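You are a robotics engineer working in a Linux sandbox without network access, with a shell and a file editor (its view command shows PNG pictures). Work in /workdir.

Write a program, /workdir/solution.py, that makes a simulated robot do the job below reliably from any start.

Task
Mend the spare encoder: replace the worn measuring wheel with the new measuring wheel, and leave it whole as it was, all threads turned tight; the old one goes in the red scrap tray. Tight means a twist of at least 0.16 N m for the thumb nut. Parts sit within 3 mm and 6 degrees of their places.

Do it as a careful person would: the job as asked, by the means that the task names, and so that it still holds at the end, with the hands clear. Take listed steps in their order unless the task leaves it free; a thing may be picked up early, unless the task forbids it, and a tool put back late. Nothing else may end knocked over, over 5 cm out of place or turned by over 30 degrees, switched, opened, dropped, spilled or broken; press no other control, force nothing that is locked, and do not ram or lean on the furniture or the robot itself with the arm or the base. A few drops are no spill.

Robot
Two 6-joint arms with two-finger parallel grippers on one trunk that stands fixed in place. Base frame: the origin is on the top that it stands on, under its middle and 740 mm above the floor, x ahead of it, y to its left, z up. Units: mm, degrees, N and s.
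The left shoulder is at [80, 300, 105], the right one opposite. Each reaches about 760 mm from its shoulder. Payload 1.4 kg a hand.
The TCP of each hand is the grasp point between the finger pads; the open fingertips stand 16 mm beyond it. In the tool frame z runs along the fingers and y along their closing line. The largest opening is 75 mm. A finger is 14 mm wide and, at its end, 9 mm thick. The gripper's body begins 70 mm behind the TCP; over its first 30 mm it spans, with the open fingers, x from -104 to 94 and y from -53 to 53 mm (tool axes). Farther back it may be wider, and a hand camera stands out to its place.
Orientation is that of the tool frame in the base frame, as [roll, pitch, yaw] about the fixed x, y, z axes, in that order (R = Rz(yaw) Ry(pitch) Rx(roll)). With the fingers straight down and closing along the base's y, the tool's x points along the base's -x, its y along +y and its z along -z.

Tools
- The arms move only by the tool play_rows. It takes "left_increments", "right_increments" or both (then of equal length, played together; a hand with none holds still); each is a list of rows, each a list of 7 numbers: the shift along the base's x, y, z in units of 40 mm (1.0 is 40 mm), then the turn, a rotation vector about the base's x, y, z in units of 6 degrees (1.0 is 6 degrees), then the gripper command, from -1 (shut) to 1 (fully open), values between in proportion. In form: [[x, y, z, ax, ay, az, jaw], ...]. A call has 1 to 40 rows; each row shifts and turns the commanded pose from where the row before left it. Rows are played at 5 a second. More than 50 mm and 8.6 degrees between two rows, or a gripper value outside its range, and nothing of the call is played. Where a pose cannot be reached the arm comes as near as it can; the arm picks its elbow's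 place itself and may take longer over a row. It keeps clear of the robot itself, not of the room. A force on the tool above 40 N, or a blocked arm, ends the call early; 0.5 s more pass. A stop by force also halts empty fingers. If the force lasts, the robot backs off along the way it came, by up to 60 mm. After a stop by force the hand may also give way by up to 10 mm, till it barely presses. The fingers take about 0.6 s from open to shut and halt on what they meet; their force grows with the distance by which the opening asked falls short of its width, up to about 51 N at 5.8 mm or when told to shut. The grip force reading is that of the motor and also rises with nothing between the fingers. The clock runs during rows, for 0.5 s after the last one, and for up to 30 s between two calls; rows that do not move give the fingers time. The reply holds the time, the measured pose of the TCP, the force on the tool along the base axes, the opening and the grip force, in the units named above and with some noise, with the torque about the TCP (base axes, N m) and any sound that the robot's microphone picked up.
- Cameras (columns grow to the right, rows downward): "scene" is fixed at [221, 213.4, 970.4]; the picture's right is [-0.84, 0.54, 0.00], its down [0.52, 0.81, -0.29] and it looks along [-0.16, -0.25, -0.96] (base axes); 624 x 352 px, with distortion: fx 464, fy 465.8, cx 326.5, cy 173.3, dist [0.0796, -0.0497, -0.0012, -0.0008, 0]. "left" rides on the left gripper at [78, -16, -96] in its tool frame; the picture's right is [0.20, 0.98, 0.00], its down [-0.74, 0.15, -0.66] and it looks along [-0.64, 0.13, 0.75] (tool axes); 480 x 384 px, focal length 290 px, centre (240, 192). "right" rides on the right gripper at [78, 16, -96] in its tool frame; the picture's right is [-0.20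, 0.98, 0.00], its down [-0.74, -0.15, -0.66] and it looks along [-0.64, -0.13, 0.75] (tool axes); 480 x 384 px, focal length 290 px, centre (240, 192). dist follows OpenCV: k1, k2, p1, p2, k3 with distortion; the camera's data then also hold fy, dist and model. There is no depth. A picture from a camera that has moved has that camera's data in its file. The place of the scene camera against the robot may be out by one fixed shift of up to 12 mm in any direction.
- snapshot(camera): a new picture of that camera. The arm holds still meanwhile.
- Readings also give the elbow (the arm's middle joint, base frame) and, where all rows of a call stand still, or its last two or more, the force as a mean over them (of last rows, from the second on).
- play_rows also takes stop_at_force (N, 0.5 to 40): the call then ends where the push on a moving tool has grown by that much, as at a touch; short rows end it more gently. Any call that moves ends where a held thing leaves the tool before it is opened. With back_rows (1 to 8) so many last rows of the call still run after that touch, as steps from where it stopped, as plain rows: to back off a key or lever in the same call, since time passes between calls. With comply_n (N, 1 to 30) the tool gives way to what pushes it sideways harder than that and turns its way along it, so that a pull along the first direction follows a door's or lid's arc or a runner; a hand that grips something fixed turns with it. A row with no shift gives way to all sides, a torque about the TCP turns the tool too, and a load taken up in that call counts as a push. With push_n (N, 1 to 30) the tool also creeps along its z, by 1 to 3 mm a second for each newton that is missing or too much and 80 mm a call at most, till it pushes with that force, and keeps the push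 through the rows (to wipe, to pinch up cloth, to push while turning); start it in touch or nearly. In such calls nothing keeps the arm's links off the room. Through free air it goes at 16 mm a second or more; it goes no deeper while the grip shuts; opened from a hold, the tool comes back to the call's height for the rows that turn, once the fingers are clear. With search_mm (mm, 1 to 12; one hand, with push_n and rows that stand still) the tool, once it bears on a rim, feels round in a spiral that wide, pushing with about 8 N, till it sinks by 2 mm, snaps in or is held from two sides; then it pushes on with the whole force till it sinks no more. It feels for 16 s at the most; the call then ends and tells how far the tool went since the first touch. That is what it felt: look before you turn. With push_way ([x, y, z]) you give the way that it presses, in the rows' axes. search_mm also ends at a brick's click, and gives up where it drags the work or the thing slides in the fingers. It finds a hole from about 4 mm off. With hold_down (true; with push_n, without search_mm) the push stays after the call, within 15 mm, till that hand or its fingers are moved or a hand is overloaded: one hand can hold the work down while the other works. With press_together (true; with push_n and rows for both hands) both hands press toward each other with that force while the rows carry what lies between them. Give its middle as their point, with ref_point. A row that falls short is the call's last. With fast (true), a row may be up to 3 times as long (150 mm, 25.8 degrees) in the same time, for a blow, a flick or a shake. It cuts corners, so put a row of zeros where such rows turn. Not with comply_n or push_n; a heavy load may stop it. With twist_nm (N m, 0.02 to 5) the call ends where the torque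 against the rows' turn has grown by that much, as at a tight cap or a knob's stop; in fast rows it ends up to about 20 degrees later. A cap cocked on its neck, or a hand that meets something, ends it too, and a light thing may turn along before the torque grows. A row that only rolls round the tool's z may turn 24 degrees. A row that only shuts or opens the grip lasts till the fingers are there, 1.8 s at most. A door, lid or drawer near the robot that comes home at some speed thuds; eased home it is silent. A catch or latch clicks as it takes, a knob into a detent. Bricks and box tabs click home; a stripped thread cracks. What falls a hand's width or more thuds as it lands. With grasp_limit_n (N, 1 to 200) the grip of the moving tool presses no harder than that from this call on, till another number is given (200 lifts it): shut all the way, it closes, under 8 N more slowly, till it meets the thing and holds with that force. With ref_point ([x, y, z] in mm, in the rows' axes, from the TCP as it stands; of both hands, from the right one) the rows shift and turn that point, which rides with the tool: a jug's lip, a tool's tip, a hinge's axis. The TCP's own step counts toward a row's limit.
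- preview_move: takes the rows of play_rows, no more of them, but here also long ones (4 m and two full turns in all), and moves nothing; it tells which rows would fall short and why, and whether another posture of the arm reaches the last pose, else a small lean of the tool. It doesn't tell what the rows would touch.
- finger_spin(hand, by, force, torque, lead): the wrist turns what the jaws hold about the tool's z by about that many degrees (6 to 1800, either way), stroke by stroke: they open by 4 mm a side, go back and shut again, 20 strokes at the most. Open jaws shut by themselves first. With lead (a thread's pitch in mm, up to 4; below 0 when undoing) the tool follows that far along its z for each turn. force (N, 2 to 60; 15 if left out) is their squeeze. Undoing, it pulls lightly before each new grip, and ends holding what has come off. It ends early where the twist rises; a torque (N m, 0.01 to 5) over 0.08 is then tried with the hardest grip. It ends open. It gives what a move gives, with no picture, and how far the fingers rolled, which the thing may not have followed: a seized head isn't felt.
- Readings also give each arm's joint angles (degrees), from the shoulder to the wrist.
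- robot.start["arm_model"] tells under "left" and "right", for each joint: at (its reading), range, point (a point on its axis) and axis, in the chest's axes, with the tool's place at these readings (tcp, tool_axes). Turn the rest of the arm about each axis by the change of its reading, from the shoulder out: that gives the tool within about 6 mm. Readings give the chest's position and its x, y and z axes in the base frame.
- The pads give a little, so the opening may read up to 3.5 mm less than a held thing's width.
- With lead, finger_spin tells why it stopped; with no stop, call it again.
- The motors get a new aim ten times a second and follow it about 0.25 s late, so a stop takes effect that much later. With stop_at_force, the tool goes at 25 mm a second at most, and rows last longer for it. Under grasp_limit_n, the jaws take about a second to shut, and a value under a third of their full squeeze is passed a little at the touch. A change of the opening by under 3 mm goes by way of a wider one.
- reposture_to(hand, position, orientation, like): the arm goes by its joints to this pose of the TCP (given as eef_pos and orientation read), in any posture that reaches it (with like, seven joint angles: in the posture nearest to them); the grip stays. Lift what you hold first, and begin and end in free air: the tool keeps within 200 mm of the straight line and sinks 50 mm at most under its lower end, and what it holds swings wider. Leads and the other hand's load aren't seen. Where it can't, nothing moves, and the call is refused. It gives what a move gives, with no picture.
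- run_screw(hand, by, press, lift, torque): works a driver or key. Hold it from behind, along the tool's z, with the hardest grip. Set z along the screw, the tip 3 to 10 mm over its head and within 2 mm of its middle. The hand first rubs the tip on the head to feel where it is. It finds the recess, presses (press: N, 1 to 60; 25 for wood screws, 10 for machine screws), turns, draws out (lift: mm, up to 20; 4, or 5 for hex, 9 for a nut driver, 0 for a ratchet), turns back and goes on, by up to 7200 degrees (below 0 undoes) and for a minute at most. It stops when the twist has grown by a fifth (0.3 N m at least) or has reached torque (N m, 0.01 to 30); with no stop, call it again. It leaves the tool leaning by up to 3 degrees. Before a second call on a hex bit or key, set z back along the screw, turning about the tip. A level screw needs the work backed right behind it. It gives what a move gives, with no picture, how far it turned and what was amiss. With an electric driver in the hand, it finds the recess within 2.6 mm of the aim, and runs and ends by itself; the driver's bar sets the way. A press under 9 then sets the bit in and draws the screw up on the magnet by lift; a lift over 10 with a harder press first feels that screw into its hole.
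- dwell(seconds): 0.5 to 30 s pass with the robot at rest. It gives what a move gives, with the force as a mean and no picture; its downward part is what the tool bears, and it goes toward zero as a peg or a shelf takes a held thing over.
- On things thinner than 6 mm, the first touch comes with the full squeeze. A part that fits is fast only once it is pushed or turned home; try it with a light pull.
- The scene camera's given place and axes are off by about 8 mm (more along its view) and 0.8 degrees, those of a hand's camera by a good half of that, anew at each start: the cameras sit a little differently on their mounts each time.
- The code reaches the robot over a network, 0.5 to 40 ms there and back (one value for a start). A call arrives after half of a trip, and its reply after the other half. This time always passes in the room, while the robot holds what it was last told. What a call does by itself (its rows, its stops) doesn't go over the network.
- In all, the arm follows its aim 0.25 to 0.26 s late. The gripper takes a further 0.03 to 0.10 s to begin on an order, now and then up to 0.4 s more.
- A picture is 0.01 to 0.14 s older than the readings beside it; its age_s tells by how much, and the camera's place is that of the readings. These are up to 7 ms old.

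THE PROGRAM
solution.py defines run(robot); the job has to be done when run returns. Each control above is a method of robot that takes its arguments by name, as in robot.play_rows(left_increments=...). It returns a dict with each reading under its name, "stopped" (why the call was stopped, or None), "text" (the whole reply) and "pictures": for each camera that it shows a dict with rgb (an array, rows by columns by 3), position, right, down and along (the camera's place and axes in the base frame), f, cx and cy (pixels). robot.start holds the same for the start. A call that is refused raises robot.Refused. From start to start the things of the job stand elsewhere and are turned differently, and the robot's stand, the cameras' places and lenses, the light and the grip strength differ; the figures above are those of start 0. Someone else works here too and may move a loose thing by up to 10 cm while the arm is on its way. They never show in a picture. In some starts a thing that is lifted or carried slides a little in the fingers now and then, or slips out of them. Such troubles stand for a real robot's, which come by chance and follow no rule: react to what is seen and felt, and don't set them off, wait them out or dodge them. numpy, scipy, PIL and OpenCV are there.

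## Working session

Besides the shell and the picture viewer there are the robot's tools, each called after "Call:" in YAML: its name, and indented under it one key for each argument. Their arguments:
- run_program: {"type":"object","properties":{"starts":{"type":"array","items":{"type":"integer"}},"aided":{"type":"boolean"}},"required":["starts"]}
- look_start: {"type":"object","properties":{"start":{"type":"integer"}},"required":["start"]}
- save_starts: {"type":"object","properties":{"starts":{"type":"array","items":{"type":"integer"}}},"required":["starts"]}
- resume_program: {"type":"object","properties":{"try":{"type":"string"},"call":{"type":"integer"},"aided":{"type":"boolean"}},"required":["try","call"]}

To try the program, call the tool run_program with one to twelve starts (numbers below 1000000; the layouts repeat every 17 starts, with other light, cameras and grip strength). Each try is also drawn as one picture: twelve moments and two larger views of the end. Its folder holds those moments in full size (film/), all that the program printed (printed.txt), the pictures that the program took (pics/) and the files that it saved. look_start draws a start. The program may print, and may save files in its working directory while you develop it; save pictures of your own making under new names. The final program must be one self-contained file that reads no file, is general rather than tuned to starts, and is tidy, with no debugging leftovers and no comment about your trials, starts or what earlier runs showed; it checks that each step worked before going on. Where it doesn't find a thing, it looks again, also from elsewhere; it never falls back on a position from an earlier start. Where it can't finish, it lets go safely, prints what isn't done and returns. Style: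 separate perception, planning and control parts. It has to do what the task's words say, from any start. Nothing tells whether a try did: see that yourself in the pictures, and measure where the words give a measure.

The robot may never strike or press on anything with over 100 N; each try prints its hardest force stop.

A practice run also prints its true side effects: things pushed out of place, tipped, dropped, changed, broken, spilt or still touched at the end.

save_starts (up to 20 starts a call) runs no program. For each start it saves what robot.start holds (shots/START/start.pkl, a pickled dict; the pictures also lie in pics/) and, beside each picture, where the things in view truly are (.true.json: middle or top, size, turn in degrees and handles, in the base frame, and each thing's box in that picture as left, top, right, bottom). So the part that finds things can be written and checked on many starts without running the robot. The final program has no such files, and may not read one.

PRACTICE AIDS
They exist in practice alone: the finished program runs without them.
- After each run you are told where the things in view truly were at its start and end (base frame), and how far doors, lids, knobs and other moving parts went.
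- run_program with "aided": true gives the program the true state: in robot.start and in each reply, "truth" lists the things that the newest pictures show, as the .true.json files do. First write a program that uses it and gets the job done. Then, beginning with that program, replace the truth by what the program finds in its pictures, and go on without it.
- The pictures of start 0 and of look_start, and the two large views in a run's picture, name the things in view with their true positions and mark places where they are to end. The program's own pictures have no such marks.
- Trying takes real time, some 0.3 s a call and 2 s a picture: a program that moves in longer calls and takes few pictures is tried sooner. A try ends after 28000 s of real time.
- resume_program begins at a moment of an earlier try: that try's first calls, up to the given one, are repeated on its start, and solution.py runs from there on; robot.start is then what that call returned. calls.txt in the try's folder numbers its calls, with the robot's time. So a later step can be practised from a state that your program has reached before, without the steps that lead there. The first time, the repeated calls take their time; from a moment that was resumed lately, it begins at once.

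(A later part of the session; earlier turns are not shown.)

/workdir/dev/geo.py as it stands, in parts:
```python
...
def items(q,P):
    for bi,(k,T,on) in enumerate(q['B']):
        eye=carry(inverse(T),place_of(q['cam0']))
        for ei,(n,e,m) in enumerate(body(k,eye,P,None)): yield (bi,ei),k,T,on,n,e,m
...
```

```bash
cd /workdir && sed -n 330,640p src/z_job.py; dev/build.sh
```

```text
        if self.attempt % 3 == 2 and layout.hindered(part):
            return self.pull_clear(part)
        for hand in self.hands_for(layout.places[part], wanted):
            self.use(hand)
            if (found := self.study(part)) is not None:
                hand.asked_opening = opening_for(part.width_when(found))
                if (grip := self.hover(layout.grips(hand.side, part, found), 50)) is not None:
                    return found, grip
        return self.pull_clear(part)

    def take_from_table(self, part, wanted):
        expected, grip = self.reach_for_loose(part, wanted)
        hand, layout = self.hand, self.layout
        layout.failed_grips.append(grip)        # until it has worked
        picture, found = self.sight_on_table(part, expected, 50)
        layout.failed_grips.pop()
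        flat = None
        if part.hex_bore and is_upright(found):
            flat = bearing(find_bore(picture, hand.camera, found)[0][:3, 0])
        shift = part.middle(found) - part.middle(expected)
        drift = shift * [1, 1, 0] * (length(shift[:2]) < 12)       # so small a shift is rather the arm's error
        grips = layout.grips(hand.side, part, nudged(found, -drift), flat, grip)[:30]
        grip = self.hover([*(nudged(tool, drift) for tool in grips), nudged(grip, shift)], 40)
        if grip is None:
            self.pull_clear(part)
        layout.failed_grips.append(grip)
        obstacles = layout.obstacles(part, part.footing(found))
        gap = layout.clearance(hand.side, nudged(grip, -drift), obstacles, hand.opening)
        print("modelled gap", part.name, round(gap, 1))  # DEBUG
        hand.lower(grip, grip[2, 3] + 17, step=12)
        shift = part.middle(self.sight_on_table(part, found, 14)[1]) - part.middle(found)
        grip, found = nudged(grip, shift), nudged(found, shift)
        if gap < 6:
            hand.grip(part.width_when(found) + 9)
        self.lower_round(part, grip, part.lowest(found))
        del layout.places[part]
        layout.laid.discard(part)
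        layout.upright.discard(part)
        hand.grasp(part, found @ pose(turn=(0, 0, bearing(hand.tool[:3, 1] @ found[:3, :3]))))
        layout.failed_grips.clear()
        hand.move(nudged(hand.aim, 0.7 * layout.berth(place_of(grip)) + [0, 0, 12]), speed=40)
        hand.rise(grip[2, 3] + 20)
        self.sight_load(hand.look())

    def reach_for_seated(self, part, heading):
        hand, layout = self.hand, self.layout
        hand.asked_opening = opening_for(part.grip_width)
        self.visit_encoder()
        grip = tool_at(layout.places[part], heading, stance_for(part, part.grip_lean))
        hand.move(raised(grip, layout.safe_height(place_of(grip), FINGER_REACH) - grip[2, 3]))
        hand.lower(grip, grip[2, 3] + 18, step=12)
        self.sight_encoder()
        self.lower_round(part, grip)
        return grip

    def lift_off(self, part):
        hand, layout = self.hand, self.layout
        self.reach_for_seated(part, square_heading(self.natural_heading(), layout.shaft_flat))
        hand.grasp(part, pose(layout.places.pop(part), (0, 0, layout.shaft_flat)))
        self.lift_clear()

    def lift_clear(self):
        hand = self.hand
        if not hand.rise(STUD_TOP + 6 + hand.hang, speed=30):
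            raise Retry(f"the {hand.load.name} does not come off the spindle")

    def take(self, part, hand):
        """Get a part into this hand, in the grip that suits the work on the encoder."""
        if self.layout.on_spindle(part):
            self.use(hand)
            return self.unscrew() if part is NUT else self.lift_off(part)
        for _ in range(6):
            self.take_from_table(part, hand)
            if self.hand is hand and self.grip_is_true():
                return None
            self.lay_aside(hand)
        raise Retry(f"the {part.name} does not sit well in the fingers")

    def grip_is_true(self):
        hand, stance = self.hand, stance_with(self.hand.hold)
        if hand.load is WORN_WHEEL:
            return abs(wrapped(lean_of(stance), 180)) < 25
        askew = difference(stance_for(hand.load, hand.load.grip_lean), stance)
        return length(askew[3:]) < 10 and length(askew[:3]) < 7

    def set_down(self, tool):
        """Lower the load at this pose of the tool until it is borne, and let go; returns the load's pose."""
        hand, part, layout = self.hand, self.hand.load, self.layout
        hand.lower(tool, tool[2, 3] + 20, step=15)
        if not hand.lower(tool, tool[2, 3] - 15, step=5):
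            raise Retry(f"nothing bears the {part.name}")
        laid = hand.carried
        print("set down", part.footing(laid), round(tilt_of(laid)))  # DEBUG
        layout.places[part] = part.footing(laid) * [1, 1, 0]
        if tilt_of(laid) < 15:
            layout.upright.add(part)
        hand.ease_off()
        hand.release()
        layout.laid.add(part)
        hand.rise(hand.height + 30)
        return laid

    def lay_aside(self, next_hand):
        """Lay what is held on the table, where that hand can take it."""
        self.set_down(self.hover_with_load(self.layout.parking_place(self.hand.side, next_hand.side), 30))

    def put_in_tray(self):
        hand, part, layout = self.hand, self.hand.load, self.layout
        for _ in range(5):
            expected = layout.places[TRAY]
            tool = self.hover_with_load(expected + [0, 0, TRAY.floor], 85)
            picture = hand.look()
            self.sight_load(picture)
            self.search(TRAY, (picture, hand.camera))
            if length(layout.places[TRAY] - expected) < 12 and length((place_of(hand.tool) - expected)[:2]) < 40:
                laid = self.set_down(nudged(tool, layout.places[TRAY] - expected))
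                way_up = pose(turn=(180 * (tilt_of(laid) > 90), 0, 0))
                at_rest = part.set_on(layout.places[part] + [0, 0, TRAY.floor], way_up)
                picture, _ = self.sight_on_table(part, at_rest, 30)
                return self.search(TRAY, (picture, hand.camera))
        raise Retry("the tray's place stays uncertain")

    # ----- work on the spindle

    def pose_on_axis(self, height, heading):
        """The tool's pose, near this heading, that holds the load upright on the encoder's axis."""
        hand = self.hand
        angle = heading - heading_of(hand.tool) + bearing(hand.carried[:3, 0])
        if hand.load.hex_bore:
            angle += wrapped(self.layout.shaft_flat - angle, 60)
        return pose(self.layout.on_axis(height), (0, 0, angle)) @ inverse(hand.hold)

    def bring_over_stud(self, heading):
        """Line the load up just above the stud; returns the tool's pose there."""
        hand = self.hand
        self.go(self.pose_on_axis(STUD_TOP + 12 + hand.droop, heading))
        for _ in range(2):
            self.sight_encoder()
            if not self.grip_is_true():
                raise Retry(f"the {hand.load.name} has slid in the fingers")
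            line = self.pose_on_axis(STUD_TOP + 5, heading_of(hand.tool))
            hand.lower(line, line[2, 3], step=4)
        print("miss", difference(hand.tool, line))  # DEBUG
        hand.settle(line, 1.2, 1.5)
        return line

    def slide_on(self):
        hand, part = self.hand, self.hand.load
        line, heights = self.bring_over_stud(self.natural_heading()), []
        for _ in range(8):
            hand.lower(line, part.seat + hand.hang - 6, gain=0.5)
            height = hand.carried[2, 3]
            print("gap", round(height - part.seat, 1), difference(hand.tool, line))  # DEBUG
            stalled = sum(earlier < height + 1 for earlier in heights)
            heights.append(height)
            if stalled > 2 or self.layout.from_axis(place_of(hand.carried)) > 7:
                break
            # A wheel that binds on the shaft is twisted by the fingers, and slides home when they open.
            if height < (max(part.seat + 4.5, SHAFT_TOP - 2) if stalled else part.seat + 1.5):
                return self.let_go_on_spindle(part)
            if stalled and height > STUD_TOP - 5:
                hand.learn_depth(STUD_TOP)
                self.lift_clear()
                line, heights = self.bring_over_stud(self.natural_heading()), []
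            elif stalled == 2 and part.hex_bore and height < SHAFT_TOP + 7:
                hand.roll_till_it_sinks()
                line = nudged(line, turn=(0, 0, heading_of(hand.tool) - heading_of(line)), pivot=self.layout.on_axis(0))
            else:
                hand.wiggle(3, 5, 1.5)
        raise Retry(f"the {part.name} does not go down the spindle")

    def let_go_on_spindle(self, part):
        if self.hand.load:
            self.hand.release()
        self.withdraw()
        self.layout.places.pop(part, None)
        self.visit_encoder(part)
        if not self.layout.seated(part):
            raise Retry(f"the {part.name} does not sit in its place")

    def unscrew(self):
        hand = self.hand
        grip = self.reach_for_seated(NUT, self.natural_heading() - STROKE / 2)
        hand.grip(SHUT)
        lead = difference(grip, hand.aim)
        del self.layout.places[NUT]
        for _ in range(MOST_STROKES):
            hand.move(*hand.turning(STROKE))
            if hand.comes_up():
                hand.load, hand.hold = NUT, inverse(stance_for(NUT, NUT.grip_lean))
                return self.lift_clear()
            grip = raised(grip, PITCH * STROKE / 360)
            lead = hand.regrip(grip, lead, opening_for(NUT.grip_width))
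        raise Retry("the thumb nut does not come off")

    def start_thread(self, heading):
        """Press the nut on the stud and turn it until a light pull no longer lifts it."""
        hand = self.hand
        for _ in range(4):
            line = self.bring_over_stud(heading)
            hand.lower(line, NUT.seat + hand.hang, step=3, gain=0.4)
            print("nut at", place_of(hand.carried) - self.layout.on_axis(0))  # DEBUG
            hand.move(*hand.turning(-STROKE))
            print("nut at", place_of(hand.carried) - self.layout.on_axis(0))  # DEBUG
            hand.relax()
            if not hand.comes_up():
                hand.load = None
                return
            self.lift_clear()
        raise Retry("the thumb nut does not take the thread")

    def screw_on(self):
        hand, heading = self.hand, self.natural_heading() + STROKE / 2
        self.start_thread(heading)
        stance = stance_for(NUT, NUT.grip_lean)
        grip, lead = tool_at(self.layout.on_axis(THREAD_START), heading, stance), np.zeros(6)
        for _ in range(MOST_STROKES):
            lead = hand.regrip(grip, lead, opening_for(NUT.grip_width))
            if hand.move(*hand.turning(-STROKE), twist_nm=SNUG_TWIST):
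                hand.regrip(nudged(grip, turn=(0, 0, -40)), lead, opening_for(NUT.grip_width))
                before = heading_of(hand.tool)  # DEBUG
                hitch = hand.move(*hand.turning(-70, 2), twist_nm=FINAL_TWIST)
                print("final", _, hitch, before - heading_of(hand.tool))  # DEBUG
                if hitch and "torque" in hitch:
                    return self.let_go_on_spindle(NUT)
            grip = raised(grip, -min(PITCH * STROKE / 360, grip[2, 3] - NUT.seat - stance[2, 3]))
        raise Retry("the thumb nut does not come tight")

    # ----- the steps, each of which can begin from wherever its part is

    def take_off(self, part):
        if self.layout.from_axis(self.layout.places[part]) < 80:
            self.take(part, self.fitter)
            self.lay_aside(self.fitter)

    def scrap(self, part):
        """A part that has fallen into the tray is set down in it properly, if it can be got hold of."""
        if self.attempt:
            self.search(TRAY)
        if not self.layout.in_tray(part) or (part not in self.layout.laid and self.attempt < 5):
            self.take(part, self.hands_for(self.layout.places[TRAY])[0])
            self.put_in_tray()
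        if not self.layout.in_tray(part):
            raise Retry(f"the {part.name} is not in the tray")

    def fit(self, part):
        """A part that has caught on the spindle is taken off, since it can be gripped truly only on the table."""
        if not self.layout.seated(part):
            self.take_off(part)
            self.take(part, self.fitter)
            self.slide_on()

    def fasten(self, part):
        self.take(part, self.fitter)
        self.screw_on()

    def free_hand(self):
        self.withdraw()
        if self.hand.load:
            self.lay_aside(self.fitter)

    def persist(self, step, part):
        for self.attempt in range(TRIES):
            try:
                if self.attempt:
                    self.free_hand()
                    self.go_to_rest()
                if part not in self.layout.places:
                    self.locate(part)
                return step(part)
            except Retry as reason:
                print(f"Setback: {reason}.")
                if self.attempt:
                    self.layout.upright.discard(part)
        raise Trouble(f"it failed {TRIES} times")

    def put_down_here(self):
        hand = self.hand
        if hand.load:
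            self.set_down(raised(hand.tool, -hand.load.lowest(hand.carried)))

    def clear_off(self):
        """Leave the hands empty and away from the work, as far as that can be done."""
        for action in (self.free_hand, self.go_to_rest, self.put_down_here, self.go_to_rest):
            try:
                action()
            except (Retry, Trouble, self.robot.Refused) as reason:
                print(f"The {self.hand.side} hand could not be cleared: {reason}.")


def run(robot):
    job = Job(robot)
    steps = [("take off", job.take_off, NUT), ("take off", job.take_off, WASHER), ("scrap", job.scrap, WORN_WHEEL),
             ("fit", job.fit, NEW_WHEEL), ("refit", job.fit, WASHER), ("tighten", job.fasten, NUT)]
    try:
        job.survey()
        while steps:
            job.persist(*steps[0][1:])
            steps.pop(0)
    except Exception as reason:     # whatever went wrong, the hands must still let go and clear off
        print(f"Stopped: {reason}.  Not done:", "; ".join(f"{verb} the {part.name}" for verb, _, part in steps))
    job.clear_off()
    if not steps:
        print("Done: the new wheel is on, the thumb nut is tight and the worn wheel is in the tray.")
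2129 solution.py
```

Call:
resume_program:
  try: "075_start608"
  call: 1

```text
start 608: the program ran to its end; ended at 2 s after 1 calls; force stops 0; side effects: none; picture: runs/076_start608/film.png
truly, at the start (base frame, mm): new measuring wheel middle [14.0, 150.0, 12.0], turned -34.0 degrees; clamp washer middle [130.0, 30.0, 95.0], turned -90.0 degrees; thumb nut middle [130.0, 30.0, 111.0], turned -90.0 degrees; worn measuring wheel middle [130.0, 30.0, 78.0], turned -90.0 degrees; red scrap tray top [229.0, -109.0, 4.0], turned -109.0 degrees; scrap tray middle [229.0, -109.0, 14.0], turned -109.0 degrees
truly, at the end (base frame, mm): new measuring wheel middle [14.0, 150.0, 12.0], turned -34.0 degrees; clamp washer middle [130.0, 30.0, 95.0], turned -90.0 degrees; thumb nut middle [130.0, 30.0, 111.0], turned -90.0 degrees; worn measuring wheel middle [130.0, 30.0, 78.0], turned -90.0 degrees; red scrap tray top [229.0, -109.0, 4.0], turned -109.0 degrees; scrap tray middle [229.0, -109.0, 14.0], turned -109.0 degrees
Stopped: 'left'.  Not done: take off the thumb nut; take off the washer; scrap the worn wheel; fit the new wheel; refit the washer; tighten the thumb nut
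```

Call:
run_program:
  starts: [608]
  aided: true

```text
start 608: the program ran to its end; ended at 523 s after 3959 calls; force stops 0; side effects: none; picture: runs/077_start608/film.png
truly, at the start (base frame, mm): new measuring wheel middle [14.0, 150.0, 12.0], turned -34.0 degrees; clamp washer middle [130.0, 30.0, 95.0], turned -90.0 degrees; thumb nut middle [130.0, 30.0, 111.0], turned -90.0 degrees; worn measuring wheel middle [130.0, 30.0, 78.0], turned -90.0 degrees; red scrap tray top [229.0, -109.0, 4.0], turned -109.0 degrees; scrap tray middle [229.0, -109.0, 14.0], turned -109.0 degrees
truly, at the end (base frame, mm): new measuring wheel middle [73.0, 116.0, 17.0], turned -75.0 degrees; clamp washer middle [264.0, 81.0, 5.0], turned -70.0 degrees; thumb nut middle [217.0, 157.0, 11.0], turned -5.0 degrees; worn measuring wheel middle [226.0, -114.0, 16.0], turned -102.0 degrees; red scrap tray top [229.0, -109.0, 4.0], turned -109.0 degrees; scrap tray middle [229.0, -109.0, 14.0], turned -109.0 degrees
Setback: the right arm did not get through (no way found).
Setback: the right arm finds no way to lay the new wheel down.
Setback: the right arm finds no way to lay the new wheel down.
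Setback: the right arm finds no way to lay the new wheel down.
Setback: the right arm finds no way to lay the new wheel down.
Setback: the right arm finds no way to lay the new wheel down.
Setback: the right arm finds no way to lay the new wheel down.
Setback: the right arm finds no way to lay the new wheel down.
Setback: the right arm finds no way to lay the new wheel down.
Setback: the right arm finds no way to lay the new wheel down.
Setback: the right arm finds no way to lay the new wheel down.
Setback: the right arm finds no way to lay the new wheel down.
Setback: the right arm finds no way to lay the new wheel down.
Setback: the right arm finds no way to lay the new wheel down.
Setback: the right arm finds no way to lay the new wheel down.
Setback: the right arm finds no way to lay the new wheel down.
Stopped: it failed 16 times.  Not done: fit the new wheel; refit the washer; tighten the thumb nut
The right hand could not be cleared: the right arm finds no way to lay the new wheel down.
The right hand could not be cleared: the right arm did not get through (no way found).
The right hand could not be cleared: the right arm did not get through (no way found).
```

```bash
cd /workdir && grep -n "## " runs/077_start608/trace.txt | tail -50 | cut -c1-200; awk '$1>=200 && $1<=316' runs/077_start608/trace.txt | grep -v "preview<" | cut -c1-300 | tail -30; awk '$1>=296 && $1<=330' runs/077_start608/trace.txt | grep "preview<" | cut -c1-330
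```

```text
131:## rise 0.6
137:## rise 8.3
139:## hover left [232. 150.  22.] heading 0 lean 0 rank 0
148:## set down [232.7 148.9  -3. ] 0
160:## fix [ 17.3 -13.6  -1.6  -1.8  -3.3   0.7] 0.97 68
165:## fix [ 18.4 -13.5  -5.8  -1.9  -3.6   0.1] 0.94 109
169:## miss [-0.2  0.2  0.4  0.1  0.2  0.2] 0.0
174:## hover left [284.   73.9  16.9] heading 0 lean 0 rank 0
183:## set down [285.1  73.7  -3.3] 0
198:## fix [14.9 13.5 -0.   2.5 -1.2 -2. ] 0.98 56
202:## fix [13.8 13.7 -0.2  2.4 -1.5 -1.8] 0.99 77
208:## fix [14.8 13.4 -1.5  2.6 -1.6 -1.5] 0.96 104
212:## miss [-1.1 -0.3  0.4 -0.   0.   0.1] 0.0
216:## hover right [ 254.6 -111.7   32.9] heading 0 lean 8 rank 0
219:## held worn wheel 1.0 33 [ 3.2  0.  28.7] [-8.   0.3]
220:## bore in hand 1.8 17.3
221:## spot scrap tray [ 247.2 -107.2    0. ] 0.95
233:## set down [ 247.3 -106.7    1.5] 0
244:## table worn wheel [ 244.7 -110.7    1.4] 1 128 1.0 48
245:## spot scrap tray [ 247. -107.    0.] 0.95
336:## hover right [ 44.7 151.4  29.9] heading 60 lean 8 rank 0
339:## table new wheel [ 41.3 152.    2.9] 0 -153 0.88 74
341:## hover right [ 42.8 151.9  33.1] heading 80 lean 8 rank 0
343:## modelled gap new wheel 7.7
347:## table new wheel [ 40.3 152.2   3.3] 1 -58 0.84 66
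351:## miss [-0.8 -0.2  0.7 -0.   0.1 -0.1] 0.0
356:## held new wheel 0.79 55 [ 2.2  0.  29.6] [-8.  -0.1]
357:## bore in hand 2.3 20.2
612:## Setback: the right arm did not get through (no way found).
823:## Setback: the right arm finds no way to lay the new wheel down.
1034:## Setback: the right arm finds no way to lay the new wheel down.
1245:## Setback: the right arm finds no way to lay the new wheel down.
1456:## Setback: the right arm finds no way to lay the new wheel down.
1667:## Setback: the right arm finds no way to lay the new wheel down.
1878:## Setback: the right arm finds no way to lay the new wheel down.
2089:## Setback: the right arm finds no way to lay the new wheel down.
2300:## Setback: the right arm finds no way to lay the new wheel down.
2511:## Setback: the right arm finds no way to lay the new wheel down.
2722:## Setback: the right arm finds no way to lay the new wheel down.
2933:## Setback: the right arm finds no way to lay the new wheel down.
3144:## Setback: the right arm finds no way to lay the new wheel down.
3355:## Setback: the right arm finds no way to lay the new wheel down.
3566:## Setback: the right arm finds no way to lay the new wheel down.
3777:## Setback: the right arm finds no way to lay the new wheel down.
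3778:## Stopped: it failed 16 times.  Not done: fit the new wheel; refit the washer; tighten the thumb nut
3989:## The right hand could not be cleared: the right arm finds no way to lay the new wheel down.
4004:## The right hand could not be cleared: the right arm did not get through (no way found).
4015:## set down [103.3 113.4  21. ] 1
4035:## The right hand could not be cleared: the right arm did not get through (no way found).
4036:## real time 1034
200 travel<travel<go_to_rest<use<reach_for_loose<tak t359.9 r d[  80.6 -186.9   53.4   -6.2    7.7  -47.8] p[310.0, -308.2, 127.0] o[178.8, -5.0, -178.8] F[-3.7, -0.1, -2.2] Mz-0.08 w38.6 g0.1 
289 travel<travel<hover<reach_for_loose<take_from_ta t373.1 r d[-281.4  446.5  -46.3    1.7   -8.   155.1] p[31.8, 137.6, 84.6] o[177.8, 7.5, -24.0] F[1.3, -11.5, -3.1] Mz-0.04 w39.6 g0.1 
290 look<sight_on_table<take_from_table<take<fit<per right new m [14, 150, 12] y-34 t0; clamp [264, 81, 5] y-70 t0; thumb [217, 157, 11] y-5 t0; worn  [226, -114, 16] y-102 t0
292 travel<travel<hover<take_from_table<take<fit<per t375.0 r d[-1.9  0.5 -6.8  0.2  0.8 20.3] p[30.7, 139.4, 72.7] o[177.2, 8.2, -3.9] F[1.1, -2.4, -1.3] Mz-0.05 w39.6 g0.2 
293 _steer<lower<take_from_table<take<fit<persist t375.7 r d[ -1.9  -0.6 -12.   -0.2   0.2   0.4] p[29.4, 137.5, 64.2] o[176.7, 8.2, -3.7] F[0.5, 8.0, 2.9] Mz0.01 w39.6 g0.0 
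294 _steer<lower<take_from_table<take<fit<persist t376.6 r d[ -1.    0.7 -12.    0.2   0.2   0.2] p[28.6, 137.7, 49.8] o[176.6, 8.4, -3.4] F[0.4, -0.4, 0.8] Mz0.0 w39.6 g0.0 
295 look<sight_on_table<take_from_table<take<fit<per right new m [14, 150, 12] y-34 t0; clamp [264, 81, 5] y-70 t0; thumb [217, 157, 11] y-5 t0; worn  [226, -114, 16] y-102 t0
296 _steer<lower<lower_round<take_from_table<take<fi t377.4 r d[-1.2  0.9 -6.   0.3  0.  -0. ] p[28.0, 140.0, 46.4] o[177.1, 8.4, -3.3] F[0.3, 4.4, 1.5] Mz-0.04 w39.6 g0.0 
297 _steer<lower<lower_round<take_from_table<take<fi t378.1 r d[ 0.  0. -6.  0.  0.  0.] p[27.4, 140.6, 42.1] o[177.2, 8.5, -3.2] F[0.7, 3.2, 1.4] Mz-0.01 w39.6 g0.1 
298 _steer<lower<lower_round<take_from_table<take<fi t378.9 r d[-0.4 -1.2 -6.  -0.2 -0.  -0.1] p[27.6, 139.1, 34.6] o[177.0, 8.4, -3.3] F[0.0, 4.9, 4.4] Mz0.0 w39.5 g0.1 
299 grip<grasp<take_from_table<take<fit<persist t380.0 r d[0. 0. 0. 0. 0. 0.] p[27.4, 139.4, 35.0] o[177.1, 8.5, -3.2] F[0.4, 2.6, 1.4] Mz-0.02 w20.9 g52.0 
300 take_from_table<take<fit<persist t380.9 r d[-0.3 -1.5 12.  -0.  -0.   0. ] p[28.0, 135.5, 37.4] o[176.1, 8.3, -3.3] F[0.9, -4.4, -3.3] Mz0.0 w20.9 g52.0 
301 rise<take_from_table<take<fit<persist t381.8 r d[ 0.   0.  19.7  0.   0.   0. ] p[26.9, 135.9, 56.7] o[176.2, 8.3, -3.1] F[0.3, -4.7, -4.3] Mz0.04 w20.9 g51.6 
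302 look<take_from_table<take<fit<persist right new m [13, 148, 34] y-34 t1; clamp [264, 81, 5] y-70 t0; thumb [217, 157, 11] y-5 t0; worn  [226, -114, 16] y-102 t0
303 preview<route<hover<hover_with_load<lay_aside<ta right hand would fall short: row 4, 5, 6, 7, 8, 9 (row 4: joint 4 at its end (1 is at the shoulder); short by 8.0 mm and 2.0 degrees; another posture of the arm reaches the last pose)
304 preview<route<hover<hover_with_load<lay_aside<ta right hand would fall short: row 5, 6, 7, 8, 9, 10, 11, 12, 13 (row 5: joint 4 at its end (1 is at the shoulder); short by 9.0 mm and 1.0 degrees; another posture of the arm reaches the last pose)
305 preview<route<hover<hover_with_load<lay_aside<ta right hand would fall short: row 9, 10, 11, 12, 13, 14, 15 (row 9: joint 4 at its end (1 is at the shoulder); short by 8.0 mm and 2.0 degrees; another posture of the arm reaches the last pose)
306 preview<route<hover<hover_with_load<lay_aside<ta right hand would fall short: row 5, 6, 7, 8 (row 5: joint 4 at its end (1 is at the shoulder); short by 19.0 mm and 5.0 degrees; another posture of the arm reaches the last pose)
307 preview<route<hover<hover_with_load<lay_aside<ta right hand would fall short: row 4, 5, 6, 7, 8, 9 (row 4: joint 4 at its end (1 is at the shoulder); short by 20.0 mm and 3.0 degrees; another posture of the arm reaches the last pose)
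308 preview<route<hover<hover_with_load<lay_aside<ta right hand would fall short: row 5, 6, 7, 8, 9, 10, 11, 12, 13 (row 5: joint 4 at its end (1 is at the shoulder); short by 16.0 mm and 2.0 degrees; another posture of the arm reaches the last pose)
309 preview<route<hover<hover_with_load<lay_aside<ta right hand would fall short: row 10, 11, 12, 13, 14, 15 (row 10: joint 4 at its end (1 is at the shoulder); short by 17.0 mm and 3.0 degrees; another posture of the arm reaches the last pose)
310 preview<route<hover<hover_with_load<lay_aside<ta right hand would fall short: row 5, 6, 7, 8, 9 (row 5: joint 4 at its end (1 is at the shoulder); short by 29.0 mm and 8.0 degrees; another posture of the arm reaches the last pose)
311 preview<route<hover<hover_with_load<lay_aside<ta right hand would fall short: row 6, 7, 8, 9, 10, 11, 12 (row 6: joint 4 at its end (1 is at the shoulder); short by 9.0 mm and 1.0 degrees; another posture of the arm reaches the last pose)
312 preview<route<hover<hover_with_load<lay_aside<ta right hand would fall short: row 9, 10, 11, 12, 13, 14, 15 (row 9: joint 4 at its end (1 is at the shoulder); short by 8.0 mm and 2.0 degrees; another posture of the arm reaches the last pose)
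313 preview<route<hover<hover_with_load<lay_aside<ta right hand would fall short: row 5, 6, 7, 8 (row 5: joint 4 at its end (1 is at the shoulder); short by 10.0 mm and 3.0 degrees; another posture of the arm reaches the last pose)
314 preview<route<hover<hover_with_load<lay_aside<ta right hand would fall short: row 4, 5, 6, 7, 8, 9 (row 4: joint 4 at its end (1 is at the shoulder); short by 11.0 mm and 1.0 degrees; another posture of the arm reaches the last pose)
315 preview<route<hover<hover_with_load<lay_aside<ta right hand would fall short: row 6, 7, 8, 9, 10, 11, 12, 13 (row 6: joint 4 at its end (1 is at the shoulder); short by 10.0 mm and 1.0 degrees; another posture of the arm reaches the last pose)
316 preview<route<hover<hover_with_load<lay_aside<ta right hand would fall short: row 10, 11, 12, 13, 14, 15 (row 10: joint 4 at its end (1 is at the shoulder); short by 17.0 mm and 3.0 degrees; another posture of the arm reaches the last pose)
317 preview<route<hover<hover_with_load<lay_aside<ta right hand would fall short: row 4, 5, 6, 7, 8, 9 (row 4: joint 4 at its end (1 is at the shoulder); short by 8.0 mm and 3.0 degrees; another posture of the arm reaches the last pose)
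318 preview<route<hover<hover_with_load<lay_aside<ta right hand would fall short: row 5, 6, 7, 8, 9, 10, 11, 12, 13 (row 5: joint 4 at its end (1 is at the shoulder); short by 9.0 mm and 1.0 degrees; another posture of the arm reaches the last pose)
319 preview<route<hover<hover_with_load<lay_aside<ta right hand would fall short: row 9, 10, 11, 12, 13, 14, 15 (row 9: joint 4 at its end (1 is at the shoulder); short by 7.0 mm and 2.0 degrees; another posture of the arm reaches the last pose)
320 preview<route<hover<hover_with_load<lay_aside<ta right hand would fall short: row 5, 6, 7, 8 (row 5: joint 4 at its end (1 is at the shoulder); short by 15.0 mm and 4.0 degrees; another posture of the arm reaches the last pose)
321 preview<route<hover<hover_with_load<lay_aside<ta right hand would fall short: row 4, 5, 6, 7, 8, 9 (row 4: joint 4 at its end (1 is at the shoulder); short by 20.0 mm and 3.0 degrees; another posture of the arm reaches the last pose)
322 preview<route<hover<hover_with_load<lay_aside<ta right hand would fall short: row 5, 6, 7, 8, 9, 10, 11, 12, 13 (row 5: joint 4 at its end (1 is at the shoulder); short by 16.0 mm and 2.0 degrees; another posture of the arm reaches the last pose)
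323 preview<route<hover<hover_with_load<lay_aside<ta right hand would fall short: row 10, 11, 12, 13, 14, 15 (row 10: joint 4 at its end (1 is at the shoulder); short by 17.0 mm and 3.0 degrees; another posture of the arm reaches the last pose)
324 preview<route<hover<hover_with_load<lay_aside<ta right hand would fall short: row 5, 6, 7, 8, 9 (row 5: joint 4 at its end (1 is at the shoulder); short by 22.0 mm and 8.0 degrees; another posture of the arm reaches the last pose)
325 preview<route<hover<hover_with_load<lay_aside<ta right hand would fall short: row 6, 7, 8, 9, 10, 11, 12 (row 6: joint 4 at its end (1 is at the shoulder); short by 9.0 mm and 1.0 degrees; another posture of the arm reaches the last pose)
326 preview<route<hover<hover_with_load<lay_aside<ta right hand would fall short: row 10, 11, 12, 13, 14, 15 (row 10: joint 4 at its end (1 is at the shoulder); short by 17.0 mm and 5.0 degrees; another posture of the arm reaches the last pose)
327 preview<route<hover<hover_with_load<lay_aside<ta right hand would fall short: row 5, 6, 7, 8 (row 5: joint 4 at its end (1 is at the shoulder); short by 8.0 mm and 2.0 degrees; another posture of the arm reaches the last pose)
328 preview<route<hover<hover_with_load<lay_aside<ta right hand would fall short: row 4, 5, 6, 7, 8, 9 (row 4: joint 4 at its end (1 is at the shoulder); short by 11.0 mm and 1.0 degrees; another posture of the arm reaches the last pose)
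329 preview<route<hover<hover_with_load<lay_aside<ta right hand would fall short: row 6, 7, 8, 9, 10, 11, 12, 13 (row 6: joint 4 at its end (1 is at the shoulder); short by 17.0 mm and 2.0 degrees; another posture of the arm reaches the last pose)
330 preview<route<hover<hover_with_load<lay_aside<ta right hand would fall short: row 10, 11, 12, 13, 14, 15 (row 10: joint 4 at its end (1 is at the shoulder); short by 17.0 mm and 3.0 degrees; another posture of the arm reaches the last pose)
```

```bash
cd /workdir && head -12 runs/077_start608/trace.txt | cut -c1-220; awk '$1>=201 && $1<=288' runs/077_start608/trace.txt | cut -c1-330 | sed -e 's/preview<route<hover<reach_for_loose<take_from_ta//' | awk 'NR<=26 || NR>80'; ls dev; for d in runs/0[5-7]*; do n=${d##*start}; if [ $((n % 17)) = 13 ] && [ -f $d/trace.txt ]; then echo $d; grep "## hover" $d/trace.txt | sed -n 4,7p; fi; done
```

```text
## robot 1.51
## mount 1.0 [-3.3  2.   4.8  0.1 -0.4 -0.1]
## mount 0.972972972972973 [-9.8  0.   9.3  0.3  0.2 -0.2]
1 scene_view<survey scene new m [14, 150, 12] y-34 t0; clamp [130, 30, 95] y-90 t0; thumb [130, 30, 111] y-90 t0; worn  [130, 30, 78] y-90 t0
2 scene_view<wide_views<survey scene new m [14, 150, 12] y-34 t0; clamp [130, 30, 95] y-90 t0; thumb [130, 30, 111] y-90 t0; worn  [130, 30, 78] y-90 t0
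## encoder [156.  30.   0.] [25.  1.  0.]
## spot scrap tray [ 255. -111.    0.] 0.88
## spot new wheel [ 43.4 152.    0. ] 0.84
3 preview<route<go<visit_encoder<reach_for_seated< every row is in reach
4 travel<travel<go<visit_encoder<reach_for_seated< t11.0 l d[-169.4 -266.6   16.6   -3.1  -12.9  -75.4] p[130.7, 32.4, 159.5] o[-179.6, 11.6, 104.7] F[0.3, 3.6, -2.6] Mz-0.05 w50.1 g0.0 
5 look<sight_encoder<visit_encoder<reach_for_seate left new m [14, 150, 12] y-34 t0; clamp [130, 30, 95] y-90 t0; thumb [130, 30, 111] y-90 t0; worn  [130, 30, 78] y-90 t0
## fix [ 15.7 -14.6  -2.1  -2.   -3.1   0.5] 0.98 61
201  left hand would fall short: row 24, 25, 26, 27 (row 24: the arm would meet the robot's body; short by 47.0 mm and 0.0 degrees; no clear posture reaches the last pose from here)
202  left hand would fall short: row 20, 25, 26, 27, 28 (row 20: the arm would meet the robot's body; short by 15.0 mm and 2.0 degrees; no clear posture reaches the last pose from here; it does with the to
203  left hand would fall short: row 21, 22, 24 (row 21: the arm would meet the robot's body; short by 47.0 mm and 0.0 degrees; no clear posture reaches the last pose from here)
204  left hand would fall short: row 22, 23, 24, 25 (row 22: the arm would meet the robot's body; short by 49.0 mm and 0.0 degrees; no clear posture reaches the last pose from here)
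205  left hand would fall short: row 22, 23, 24, 25 (row 22: the arm would meet the robot's body; short by 49.0 mm and 0.0 degrees; no clear posture reaches the last pose from here)
206  left hand would fall short: row 24, 25, 26, 27 (row 24: the arm would meet the robot's body; short by 28.0 mm and 0.0 degrees; no clear posture reaches the last pose from here; it does with the tool t
207  left hand would fall short: row 21, 24 (row 21: the arm would meet the robot's body; short by 47.0 mm and 0.0 degrees; no clear posture reaches the last pose from here)
208  left hand would fall short: row 24, 25, 26, 27 (row 24: the arm would meet the robot's body; short by 48.0 mm and 0.0 degrees; no clear posture reaches the last pose from here)
209  left hand would fall short: row 21, 24 (row 21: the arm would meet the robot's body; short by 48.0 mm and 0.0 degrees; no clear posture reaches the last pose from here)
210  left hand would fall short: row 22, 23, 24, 25, 26, 27 (row 22: joint 6 at its end (1 is at the shoulder); short by 11.0 mm and 5.0 degrees; no clear posture reaches the last pose from here)
211  left hand would fall short: row 24, 25, 26, 27 (row 24: the arm would meet the robot's body; short by 47.0 mm and 0.0 degrees; no clear posture reaches the last pose from here)
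212  left hand would fall short: row 31, 32 (row 31: the arm would meet the robot's body; short by 12.0 mm and 0.0 degrees; another posture of the arm reaches the last pose)
213  left hand would fall short: row 27, 28 (row 27: the arm would meet the robot's body; short by 6.0 mm and 0.0 degrees; another posture of the arm reaches the last pose)
214  left hand would fall short: row 31, 32, 33 (row 31: the arm would meet the robot's body; short by 10.0 mm and 0.0 degrees; another posture of the arm reaches the last pose)
215  left hand would fall short: row 21, 22 (row 21: the arm would meet the robot's body; short by 18.0 mm and 1.0 degrees; another posture of the arm reaches the last pose)
216  left hand would fall short: row 31, 32 (row 31: the arm would meet the robot's body; short by 17.0 mm and 8.0 degrees; another posture of the arm reaches the last pose)
217  left hand would fall short: row 32, 33 (row 32: the arm would meet the robot's body; short by 19.0 mm and 1.0 degrees; another posture of the arm reaches the last pose)
218  left hand would fall short: row 31, 32, 33 (row 31: the arm would meet the robot's body; short by 11.0 mm and 0.0 degrees; another posture of the arm reaches the last pose)
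219  left hand would fall short: row 32, 33, 34 (row 32: the arm would meet the robot's body; short by 31.0 mm and 1.0 degrees; another posture of the arm reaches the last pose)
220  left hand would fall short: row 31, 32 (row 31: the arm would meet the robot's body; short by 29.0 mm and 1.0 degrees; another posture of the arm reaches the last pose)
221  left hand would fall short: row 32, 33 (row 32: the arm would meet the robot's body; short by 12.0 mm and 0.0 degrees; another posture of the arm reaches the last pose)
222  left hand would fall short: row 23, 24, 25 (row 23: the arm would meet the robot's body; short by 32.0 mm and 1.0 degrees; another posture of the arm reaches the last pose)
223  left hand would fall short: row 32, 33, 34 (row 32: the arm would meet the robot's body; short by 15.0 mm and 0.0 degrees; another posture of the arm reaches the last pose)
224  left hand would fall short: row 13, 14, 15, 30, 31, 32, 33 (row 13: joint 4 at its end (1 is at the shoulder); short by 6.0 mm and 1.0 degrees; another posture of the arm reaches the last pose)
225  left hand would fall short: row 33, 34 (row 33: the arm would meet the robot's body; short by 19.0 mm and 0.0 degrees; another posture of the arm reaches the last pose)
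226  left hand would fall short: row 21, 22, 24 (row 21: the arm would meet the robot's body; short by 48.0 mm and 0.0 degrees; no clear posture reaches the last pose from here)
281  right hand would fall short: row 15, 17, 20 (row 15: joint 4 at its end (1 is at the shoulder); short by 12.0 mm and 3.0 degrees; another posture of the arm reaches the last pose)
282  right hand would fall short: row 26 (row 26: joint 4 at its end (1 is at the shoulder); short by 25.0 mm and 4.0 degrees; another posture of the arm reaches the last pose)
283  right hand would fall short: row 19, 20, 21, 22, 23, 24, 25, 26, 27 (row 19: joint 4 at its end (1 is at the shoulder); short by 19.0 mm and 3.0 degrees; another posture of the arm reaches the last po
284  right hand would fall short: row 18, 19, 20 (row 18: joint 4 at its end (1 is at the shoulder); short by 19.0 mm and 4.0 degrees; another posture of the arm reaches the last pose)
285  right hand would fall short: row 15, 16, 17, 18, 19, 20, 21, 22, 23, 24 (row 15: joint 4 at its end (1 is at the shoulder); short by 17.0 mm and 3.0 degrees; another posture of the arm reaches the las
286  right hand would fall short: row 26, 27, 28, 29, 30 (row 26: joint 4 at its end (1 is at the shoulder); short by 23.0 mm and 3.0 degrees; another posture of the arm reaches the last pose)
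287  right hand would fall short: row 22, 23, 24, 25 (row 22: joint 4 at its end (1 is at the shoulder); short by 16.0 mm and 4.0 degrees; another posture of the arm reaches the last pose)
288  every row is in reach
X0.pkl
X1.pkl
__pycache__
askew.py
at.py
ba.py
ba2.py
ba3.py
bfoot.sh
binj.sh
bnook.sh
breach.sh
breakaway.py
build.sh
bwheel.sh
bworn.sh
cams.pkl
contact.py
dbg.sh
drops.py
e100.py
e101.py
e102.py
e103.py
e70.py
e71.py
e72.py
e73.py
e74.py
e80.py
e81.py
e82.py
e90.py
e91.py
e92.py
ed.py
feel.py
fing.pkl
fing.py
footmap.py
footpush.py
frames.py
geo.py
inject.py
kin.py
lean.py
lib.py
load.py
lying_058_start408.pkl
lying_058_start409.pkl
lying_058_start410.pkl
lying_058_start424.pkl
m.py
m0.png
m1.png
m2.png
margin.py
mk_spindle.py
mont.py
nearfoot.py
nook.py
nookdrop.py
nookprev.py
o1.txt
o2.txt
perch.py
probe.py
pulltest.py
reach.py
replay.py
resume421.py
resume421b.py
seek.py
sol058.py
sol_now.py
spindle.pkl
spindle2.pkl
t1.py
t10.py
t100.py
t101.py
t102.py
t103.py
t104.py
t105.py
t106.py
t107.py
t108.py
t109.py
t11.py
t12.py
t2.py
t20.py
t21.py
t22.py
t23.py
t24.py
t25.py
t3.py
t30.py
t31.py
t32.py
t33.py
t34.py
t35.py
t4.py
t40.py
t41.py
t42.py
t43.py
t44.py
t45.py
t5.py
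t50.py
t51.py
t52.py
t53.py
t54.py
t55.py
t56.py
t6.py
t60.py
t7.py
t70.py
t71.py
t72.py
t73.py
t8.py
t80.py
t81.py
t82.py
t83.py
t84.py
t9.py
t90.py
t91.py
t92.py
tail.py
tray.pkl
tray_data.py
unused.py
v.png
v1.png
v2.png
vis.py
washers.pkl
wheeldrop.py
worndrop.py
z.py
runs/050_start421
runs/051_start421
## hover left [-16.6 188.9  29.9] heading -60 lean 8 rank 0
## hover left [-16.6 188.9  29.9] heading -60 lean 8 rank 0
## hover left [-16.6 188.9  29.9] heading -60 lean 8 rank 0
## hover left [-16.6 188.9  29.9] heading -60 lean 8 rank 0
runs/052_start421
runs/053_start421
runs/054_start421
runs/055_start421
## hover left [-13.7 151.5  29.9] heading -45 lean 8 rank 0
## hover left [ 13.2 149.3  30.6] heading 46 lean 22 rank 0
## hover left [ 13.2 149.3  30.6] heading 46 lean 22 rank 0
## hover left [ 28.3 126.3  30.1] heading -89 lean -10 rank 0
runs/056_start421
## hover left [ 16.9 164.6  30.1] heading -59 lean -10 rank 6
## hover left [ 32.7 164.4  30. ] heading -36 lean 8 rank 10
## hover left [265.6  83.8  17.3] heading 0 lean 0 rank 0
## hover left [267.   84.3  14.5] heading 0 lean 0 rank 0
runs/058_start421
## hover left [210.2 162.2  29.9] heading 0 lean 8 rank 0
## hover left [205.1 165.   28.9] heading -30 lean 8 rank 0
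## hover left [141.1   5.7  29.9] heading 0 lean 8 rank 0
## hover left [142.1   5.5  29.9] heading -45 lean 8 rank 0
runs/061_start421
## hover left [ 19.8 165.7  29.9] heading -45 lean 8 rank 8
## hover left [ 24.9 161.6  27.6] heading -50 lean -10 rank 9
## hover left [298.  171.7  30.9] heading -60 lean -9 rank 7
## hover left [266.7 160.2 118.2] heading 0 lean 0 rank 0
runs/062_start421
## hover left [265.8  93.6  12.1] heading 0 lean 0 rank 0
## hover left [221.  45.  72.] heading 15 lean 0 rank 0
## hover left [219.1  39.6  72. ] heading 60 lean 0 rank 0
## hover left [217.1  40.1  18.8] heading 30 lean 0 rank 0
runs/063_start438
## hover left [ 28.3 147.2  30.1] heading -59 lean -10 rank 5
## hover left [ 45.4 149.5  31.3] heading -38 lean 8 rank 6
## hover left [277.3  69.4  17.3] heading 0 lean 0 rank 0
## hover left [272.8  72.6  19.7] heading 0 lean 0 rank 0
runs/064_start455
## hover left [ 27.  167.6  29.9] heading -45 lean 8 rank 17
## hover left [ 27.5 168.   26.8] heading -49 lean -10 rank 7
## hover left [303.2 173.   28.3] heading 0 lean -10 rank 0
## hover left [301.9 173.8  29.9] heading 0 lean 8 rank 0
runs/071_start472
## hover right [223.4 -83.   33.8] heading 0 lean 8 rank 0
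## hover left [ 10.4 163.8  29.9] heading -45 lean 8 rank 3
## hover left [ 18.9 160.6  27.5] heading -52 lean -10 rank 6
## hover left [292.  164.1  29. ] heading 0 lean -10 rank 0
runs/073_start472
## hover right [113.8 -73.3 118.2] heading -45 lean 0 rank 0
## hover right [110.2 -72.1  30.2] heading 0 lean 8 rank 0
## hover right [112.4 -71.9  28.2] heading -13 lean 8 rank 0
## hover right [228.  -98.7  32.4] heading 0 lean 8 rank 0
runs/076_start608
runs/077_start608
## hover right [ 44.7 151.4  29.9] heading 60 lean 8 rank 0
## hover right [ 42.8 151.9  33.1] heading 80 lean 8 rank 0
```

```bash
cd /workdir && python3 -c "
import pickle,json
s=pickle.load(open('shots/13/start.pkl','rb'))
m=s['arm_model']['right']
for k,v in m.items(): print(k,v)
"; grep -n "STUD_TOP\|^FINGER_REACH\|FOOT_TOP\|PAD_MIDDLE" src/c_models.py | head; sed -n '/^NUT\b\|^WASHER\|^NEW_WHEEL\|^WORN_WHEEL/,+4p' src/c_models.py
```

```text
at [0.56, 4.81, 0.0, 99.75, 77.67, 89.57, 0.69]
range [[-148.0, 173.0], [-88.0, 118.0], [0.0, 0.0], [2.0, 175.0], [-88.0, 88.0], [2.0, 178.0], [-118.0, 118.0]]
point [[60.0, -300.0, -40.9], [80.0, -299.8, 0.0], [80.0, -299.8, 0.0], [102.2, -299.6, 263.1], [354.4, -297.1, 259.6], [390.9, -296.8, 184.1], [350.1, -296.9, 150.4]]
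axis [[0.0, 0.0, 1.0], [-0.0098, 1.0, 0.0], [0.0, 0.0, 0.0], [-0.0098, 1.0, 0.0], [-0.0098, 1.0, 0.0], [-0.9992, -0.0098, 0.0389], [-0.039, 0.0071, -0.9992]]
slides [False, False, False, False, False, False, False]
tcp [301.0, -295.9, 21.2]
tool_axes [[-0.9992, 0.0023, 0.039], [0.0026, 1.0, 0.007], [-0.039, 0.0071, -0.9992]]
91:FOOT_PLATE_HALF, FOOT_TOP = (33.0, 100.0), 70.0     # the plate under each arm, and how high it counts as solid
98:SHAFT_TOP, STUD_TOP = 86.0, 110.0      # where a wheel bears whose flats do not match, and one that is off centre
104:FINGER_REACH, PAD_MIDDLE = 16.0, 10.0
281:        expected = nudged(hold, turn=(0, swing, 0), pivot=(0, 0, PAD_MIDDLE))
283:                                 (0, 0, PAD_MIDDLE))
294:    heights = np.arange(part.seat, STUD_TOP + 1, 3.0)
295:    fit = best_of(fit_model(picture, camera, part_model(part, [(4.0, 0.0, STUD_TOP - height)]), raised(encoder, height),
NEW_WHEEL = Part("new wheel", "steel", solids=((31.5, 0.0, 12.0), (12.0, 12.0, 24.0)),
                 rings=((26.4, 11.9, "all", "light", 1), (30.4, 9.6, "near", "light", -1),
                        (31.4, 4.8, "near", "light", 1)),
                 outline=((29.8, 0.2, 11.8, "light", 0), (11.8, 13.2, 23.7, "light", 0)),
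                 hollows=((26.4, 11.9, "light"), (6.3, 24.0, "light"), (6.3, 0.0, "light")), tilts=(0, 90, 180),
WORN_WHEEL = replace(NEW_WHEEL, name="worn wheel", colour="dull", rings=NEW_WHEEL.rings[:1], either_way_up=True)
WASHER = Part("washer", "brass", solids=((15.0, 0.0, 10.0),),
              rings=((14.55, 9.2, "far", "gold", -1), (14.55, 0.7, "near", "gold", -1)),
              outline=((14.1, 0.3, 9.7, "gold", -1),), hollows=((4.3, 0.0, "light"), (4.3, 10.0, "light")),
              tilts=(0, 90), seat=90.0, tip_height=1.3, grip_width=29.0, either_way_up=True)
NUT = Part("thumb nut", "black", solids=((10.0, 0.0, 8.0), (16.5, 8.0, 21.0)),
           rings=((15.5, 20.9, "far", "light", 1), (15.9, 8.1, "near", "light", 1)),
           outline=((8.8, 0.2, 6.0, "shade", 1), (15.7, 8.3, 20.8, "shade", 1)), hollows=((4.0, 0.0, "shade"),),
           tilts=(0, 39, 90, 180), seat=100.0, tip_height=6.0, grip_width=33.5)
BORE_APOTHEM = 6.0
```

```bash
cd /workdir && cat dev/kin.py; sed -n 1,60p dev/reach.py; sed -n 86,104p src/c_models.py; sed -n '/^def encoder_solids/,+8p' src/c_models.py
```

```text
import numpy as np
from scipy.spatial.transform import Rotation as Rot
class Kin:
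    def __init__(s,start,h):
        m=start['arm_model'][h]
        s.idx=[0,1,3,4,5,6]
        s.at=np.array(m['at'])[s.idx]; s.rng=np.array(m['range'])[s.idx]
        c=np.array(start['chest position'])
        s.pt=np.array(m['point'])[s.idx]+c; ax=np.array(m['axis'])[s.idx]; s.ax=ax/np.linalg.norm(ax,axis=1)[:,None]
        s.tcp=np.array(m['tcp'])+c; s.R=Rot.from_matrix(np.array(m['tool_axes']).T).as_matrix()
    def fk(s,q,full=False):
        R=np.eye(3); t=np.zeros(3); P=[];A=[]
        for i in range(6):
            P.append(R@s.pt[i]+t); A.append(R@s.ax[i])
            Ri=Rot.from_rotvec(s.ax[i]*np.radians(q[i]-s.at[i])).as_matrix()
            t=t+R@(s.pt[i]-Ri@s.pt[i]); R=R@Ri
        p=R@s.tcp+t; Rt=R@s.R
        if full: return p,Rt,np.array(P),np.array(A)
        return p,Rt
    def jac(s,q):
        p,R,P,A=s.fk(q,True)
        return np.vstack([np.cross(A,p-P).T*np.pi/180,A.T])
    def ik(s,p,R,q0=None):
        q=np.array(s.at if q0 is None else q0,float)
        W=np.diag([1,1,1,3,3,3.])
        for _ in range(60):
            pc,Rc=s.fk(q)
            e=np.r_[p-pc,Rot.from_matrix(R@Rc.T).as_rotvec(degrees=True)]
            if np.abs(e).max()<1e-3: break
            J=W@s.jac(q); dq=np.linalg.solve(J.T@J+1e-3*np.eye(6),J.T@W@e)
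            q+=dq*min(1,15/np.abs(dq).max())
        return q
def down(yaw,tilt=0):
    return (Rot.from_euler('z',yaw,degrees=True)*Rot.from_euler('y',tilt,degrees=True)*Rot.from_euler('xyz',[180,0,180],degrees=True)).as_matrix()

# practice only: can the hands get down to a wheel at these places (no wheel is there)?
def _job(robot):
    job = Job(robot); job.survey(); layout = job.layout
    job.visit_encoder()
    for xy in PLACES:
        place = np.r_[xy, 0.0] + layout.origin; n0 = len(robot.log); note = ''; layout.failed_grips.clear()
        for attempt in range(3):
            try:
                for hand in job.hands_for(place, job.fitter):
                    job.use(hand); hand.asked_opening = 40
                    tools = layout.grips(hand.side, NEW_WHEEL, pose(place))
                    note += f' {hand.side[0]}{len(tools)}'
                    if (grip := job.hover(tools, 50)) is not None: break
                else: note += ' NONE'; break
                layout.failed_grips.append(grip)
                note += f' h{wrapped(heading_of(grip) - layout.outward(hand.side, place)):.0f} l{lean_of(grip):.0f}'
                job.lower_round(NEW_WHEEL, raised(grip, 3)); hand.rise(grip[2, 3] + 20)
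                park = layout.on_axis(0) + (120, 60, 0)
                if job.hover([raised(tool_pose(park, layout.outward(hand.side, park) + t, lean_of(grip)), 30) for t in (0, -30, 30, -60, 60)], 30) is None: raise Retry('no park')
                note += ' OK'; break
            except Retry as reason:
                note += f' FAIL({str(reason)[-45:]})'
                try: job.withdraw()
                except Retry: pass
        try: job.withdraw(); job.go_to_rest()
        except Retry as reason: note += f' STUCK {str(reason)[:90]}'
        lean = [o['text'].split('leant on something')[1][:12] for _, _, o in robot.log[n0:] if 'leant' in o.get('text', '')]
        print('Place', xy, note, len(robot.log) - n0, lean or '')
           rings=((15.5, 20.9, "far", "light", 1), (15.9, 8.1, "near", "light", 1)),
           outline=((8.8, 0.2, 6.0, "shade", 1), (15.7, 8.3, 20.8, "shade", 1)), hollows=((4.0, 0.0, "shade"),),
           tilts=(0, 39, 90, 180), seat=100.0, tip_height=6.0, grip_width=33.5)
BORE_APOTHEM = 6.0

FOOT_PLATE_HALF, FOOT_TOP = (33.0, 100.0), 70.0     # the plate under each arm, and how high it counts as solid
FOOT_SOLIDS = ((42.0, 0.0, 150.0),)
TRUNK_SOLIDS = ((42.0, 0.0, 40.0), (34.0, 40.0, 100.0), (22.0, 100.0, 200.0), (22.0, 200.0, 400.0))
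PLATE_HALF, PLATE_TOP = (47.6, 59.6), 10.0
PLATE_SCREWS = [(38.1 * i, 50.1 * k) for i in (-1, 1) for k in (-1, 1)]
GLAND_REACH, GLAND_TOP = 50.0, 44.0     # the cable gland points at one of the plate's long sides
ENCODER_SOLIDS = ((37.0, 10.0, 22.0), (29.0, 22.0, 57.0), (10.0, 57.0, 66.0), (7.0, 66.0, 89.0), (4.0, 89.0, 110.0))
SHAFT_TOP, STUD_TOP = 86.0, 110.0      # where a wheel bears whose flats do not match, and one that is off centre
THREAD_START, PITCH = 107.0, 1.25      # where the nut's underside stands once it has taken the thread

# A finger's outline as its camera sees it, in tool axes, y counted outwards from its pad.
FINGER_OUTLINE = np.array([[-57.3, 2.7, -44.7], [-7.6, -0.37, 12.06], [5.2, 0.22, 15.83],
                           [6.7, 2.58, 15.14], [6.75, 7.46, -12.42], [6.9, 20.3, -43.4]])
FINGER_REACH, PAD_MIDDLE = 16.0, 10.0
def encoder_solids(stack):
    """The cylinders of the encoder and of the (part, height) pairs on its spindle."""
    return [*ENCODER_SOLIDS, *((radius, foot + height, top + height)
                               for part, height in stack for radius, foot, top in part.solids)]


def part_model(part, others=()):
    return lambda eye: unhidden([ring_edge(eye, *ring) for ring in part.rings], eye, [*part.solids, *others])
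```

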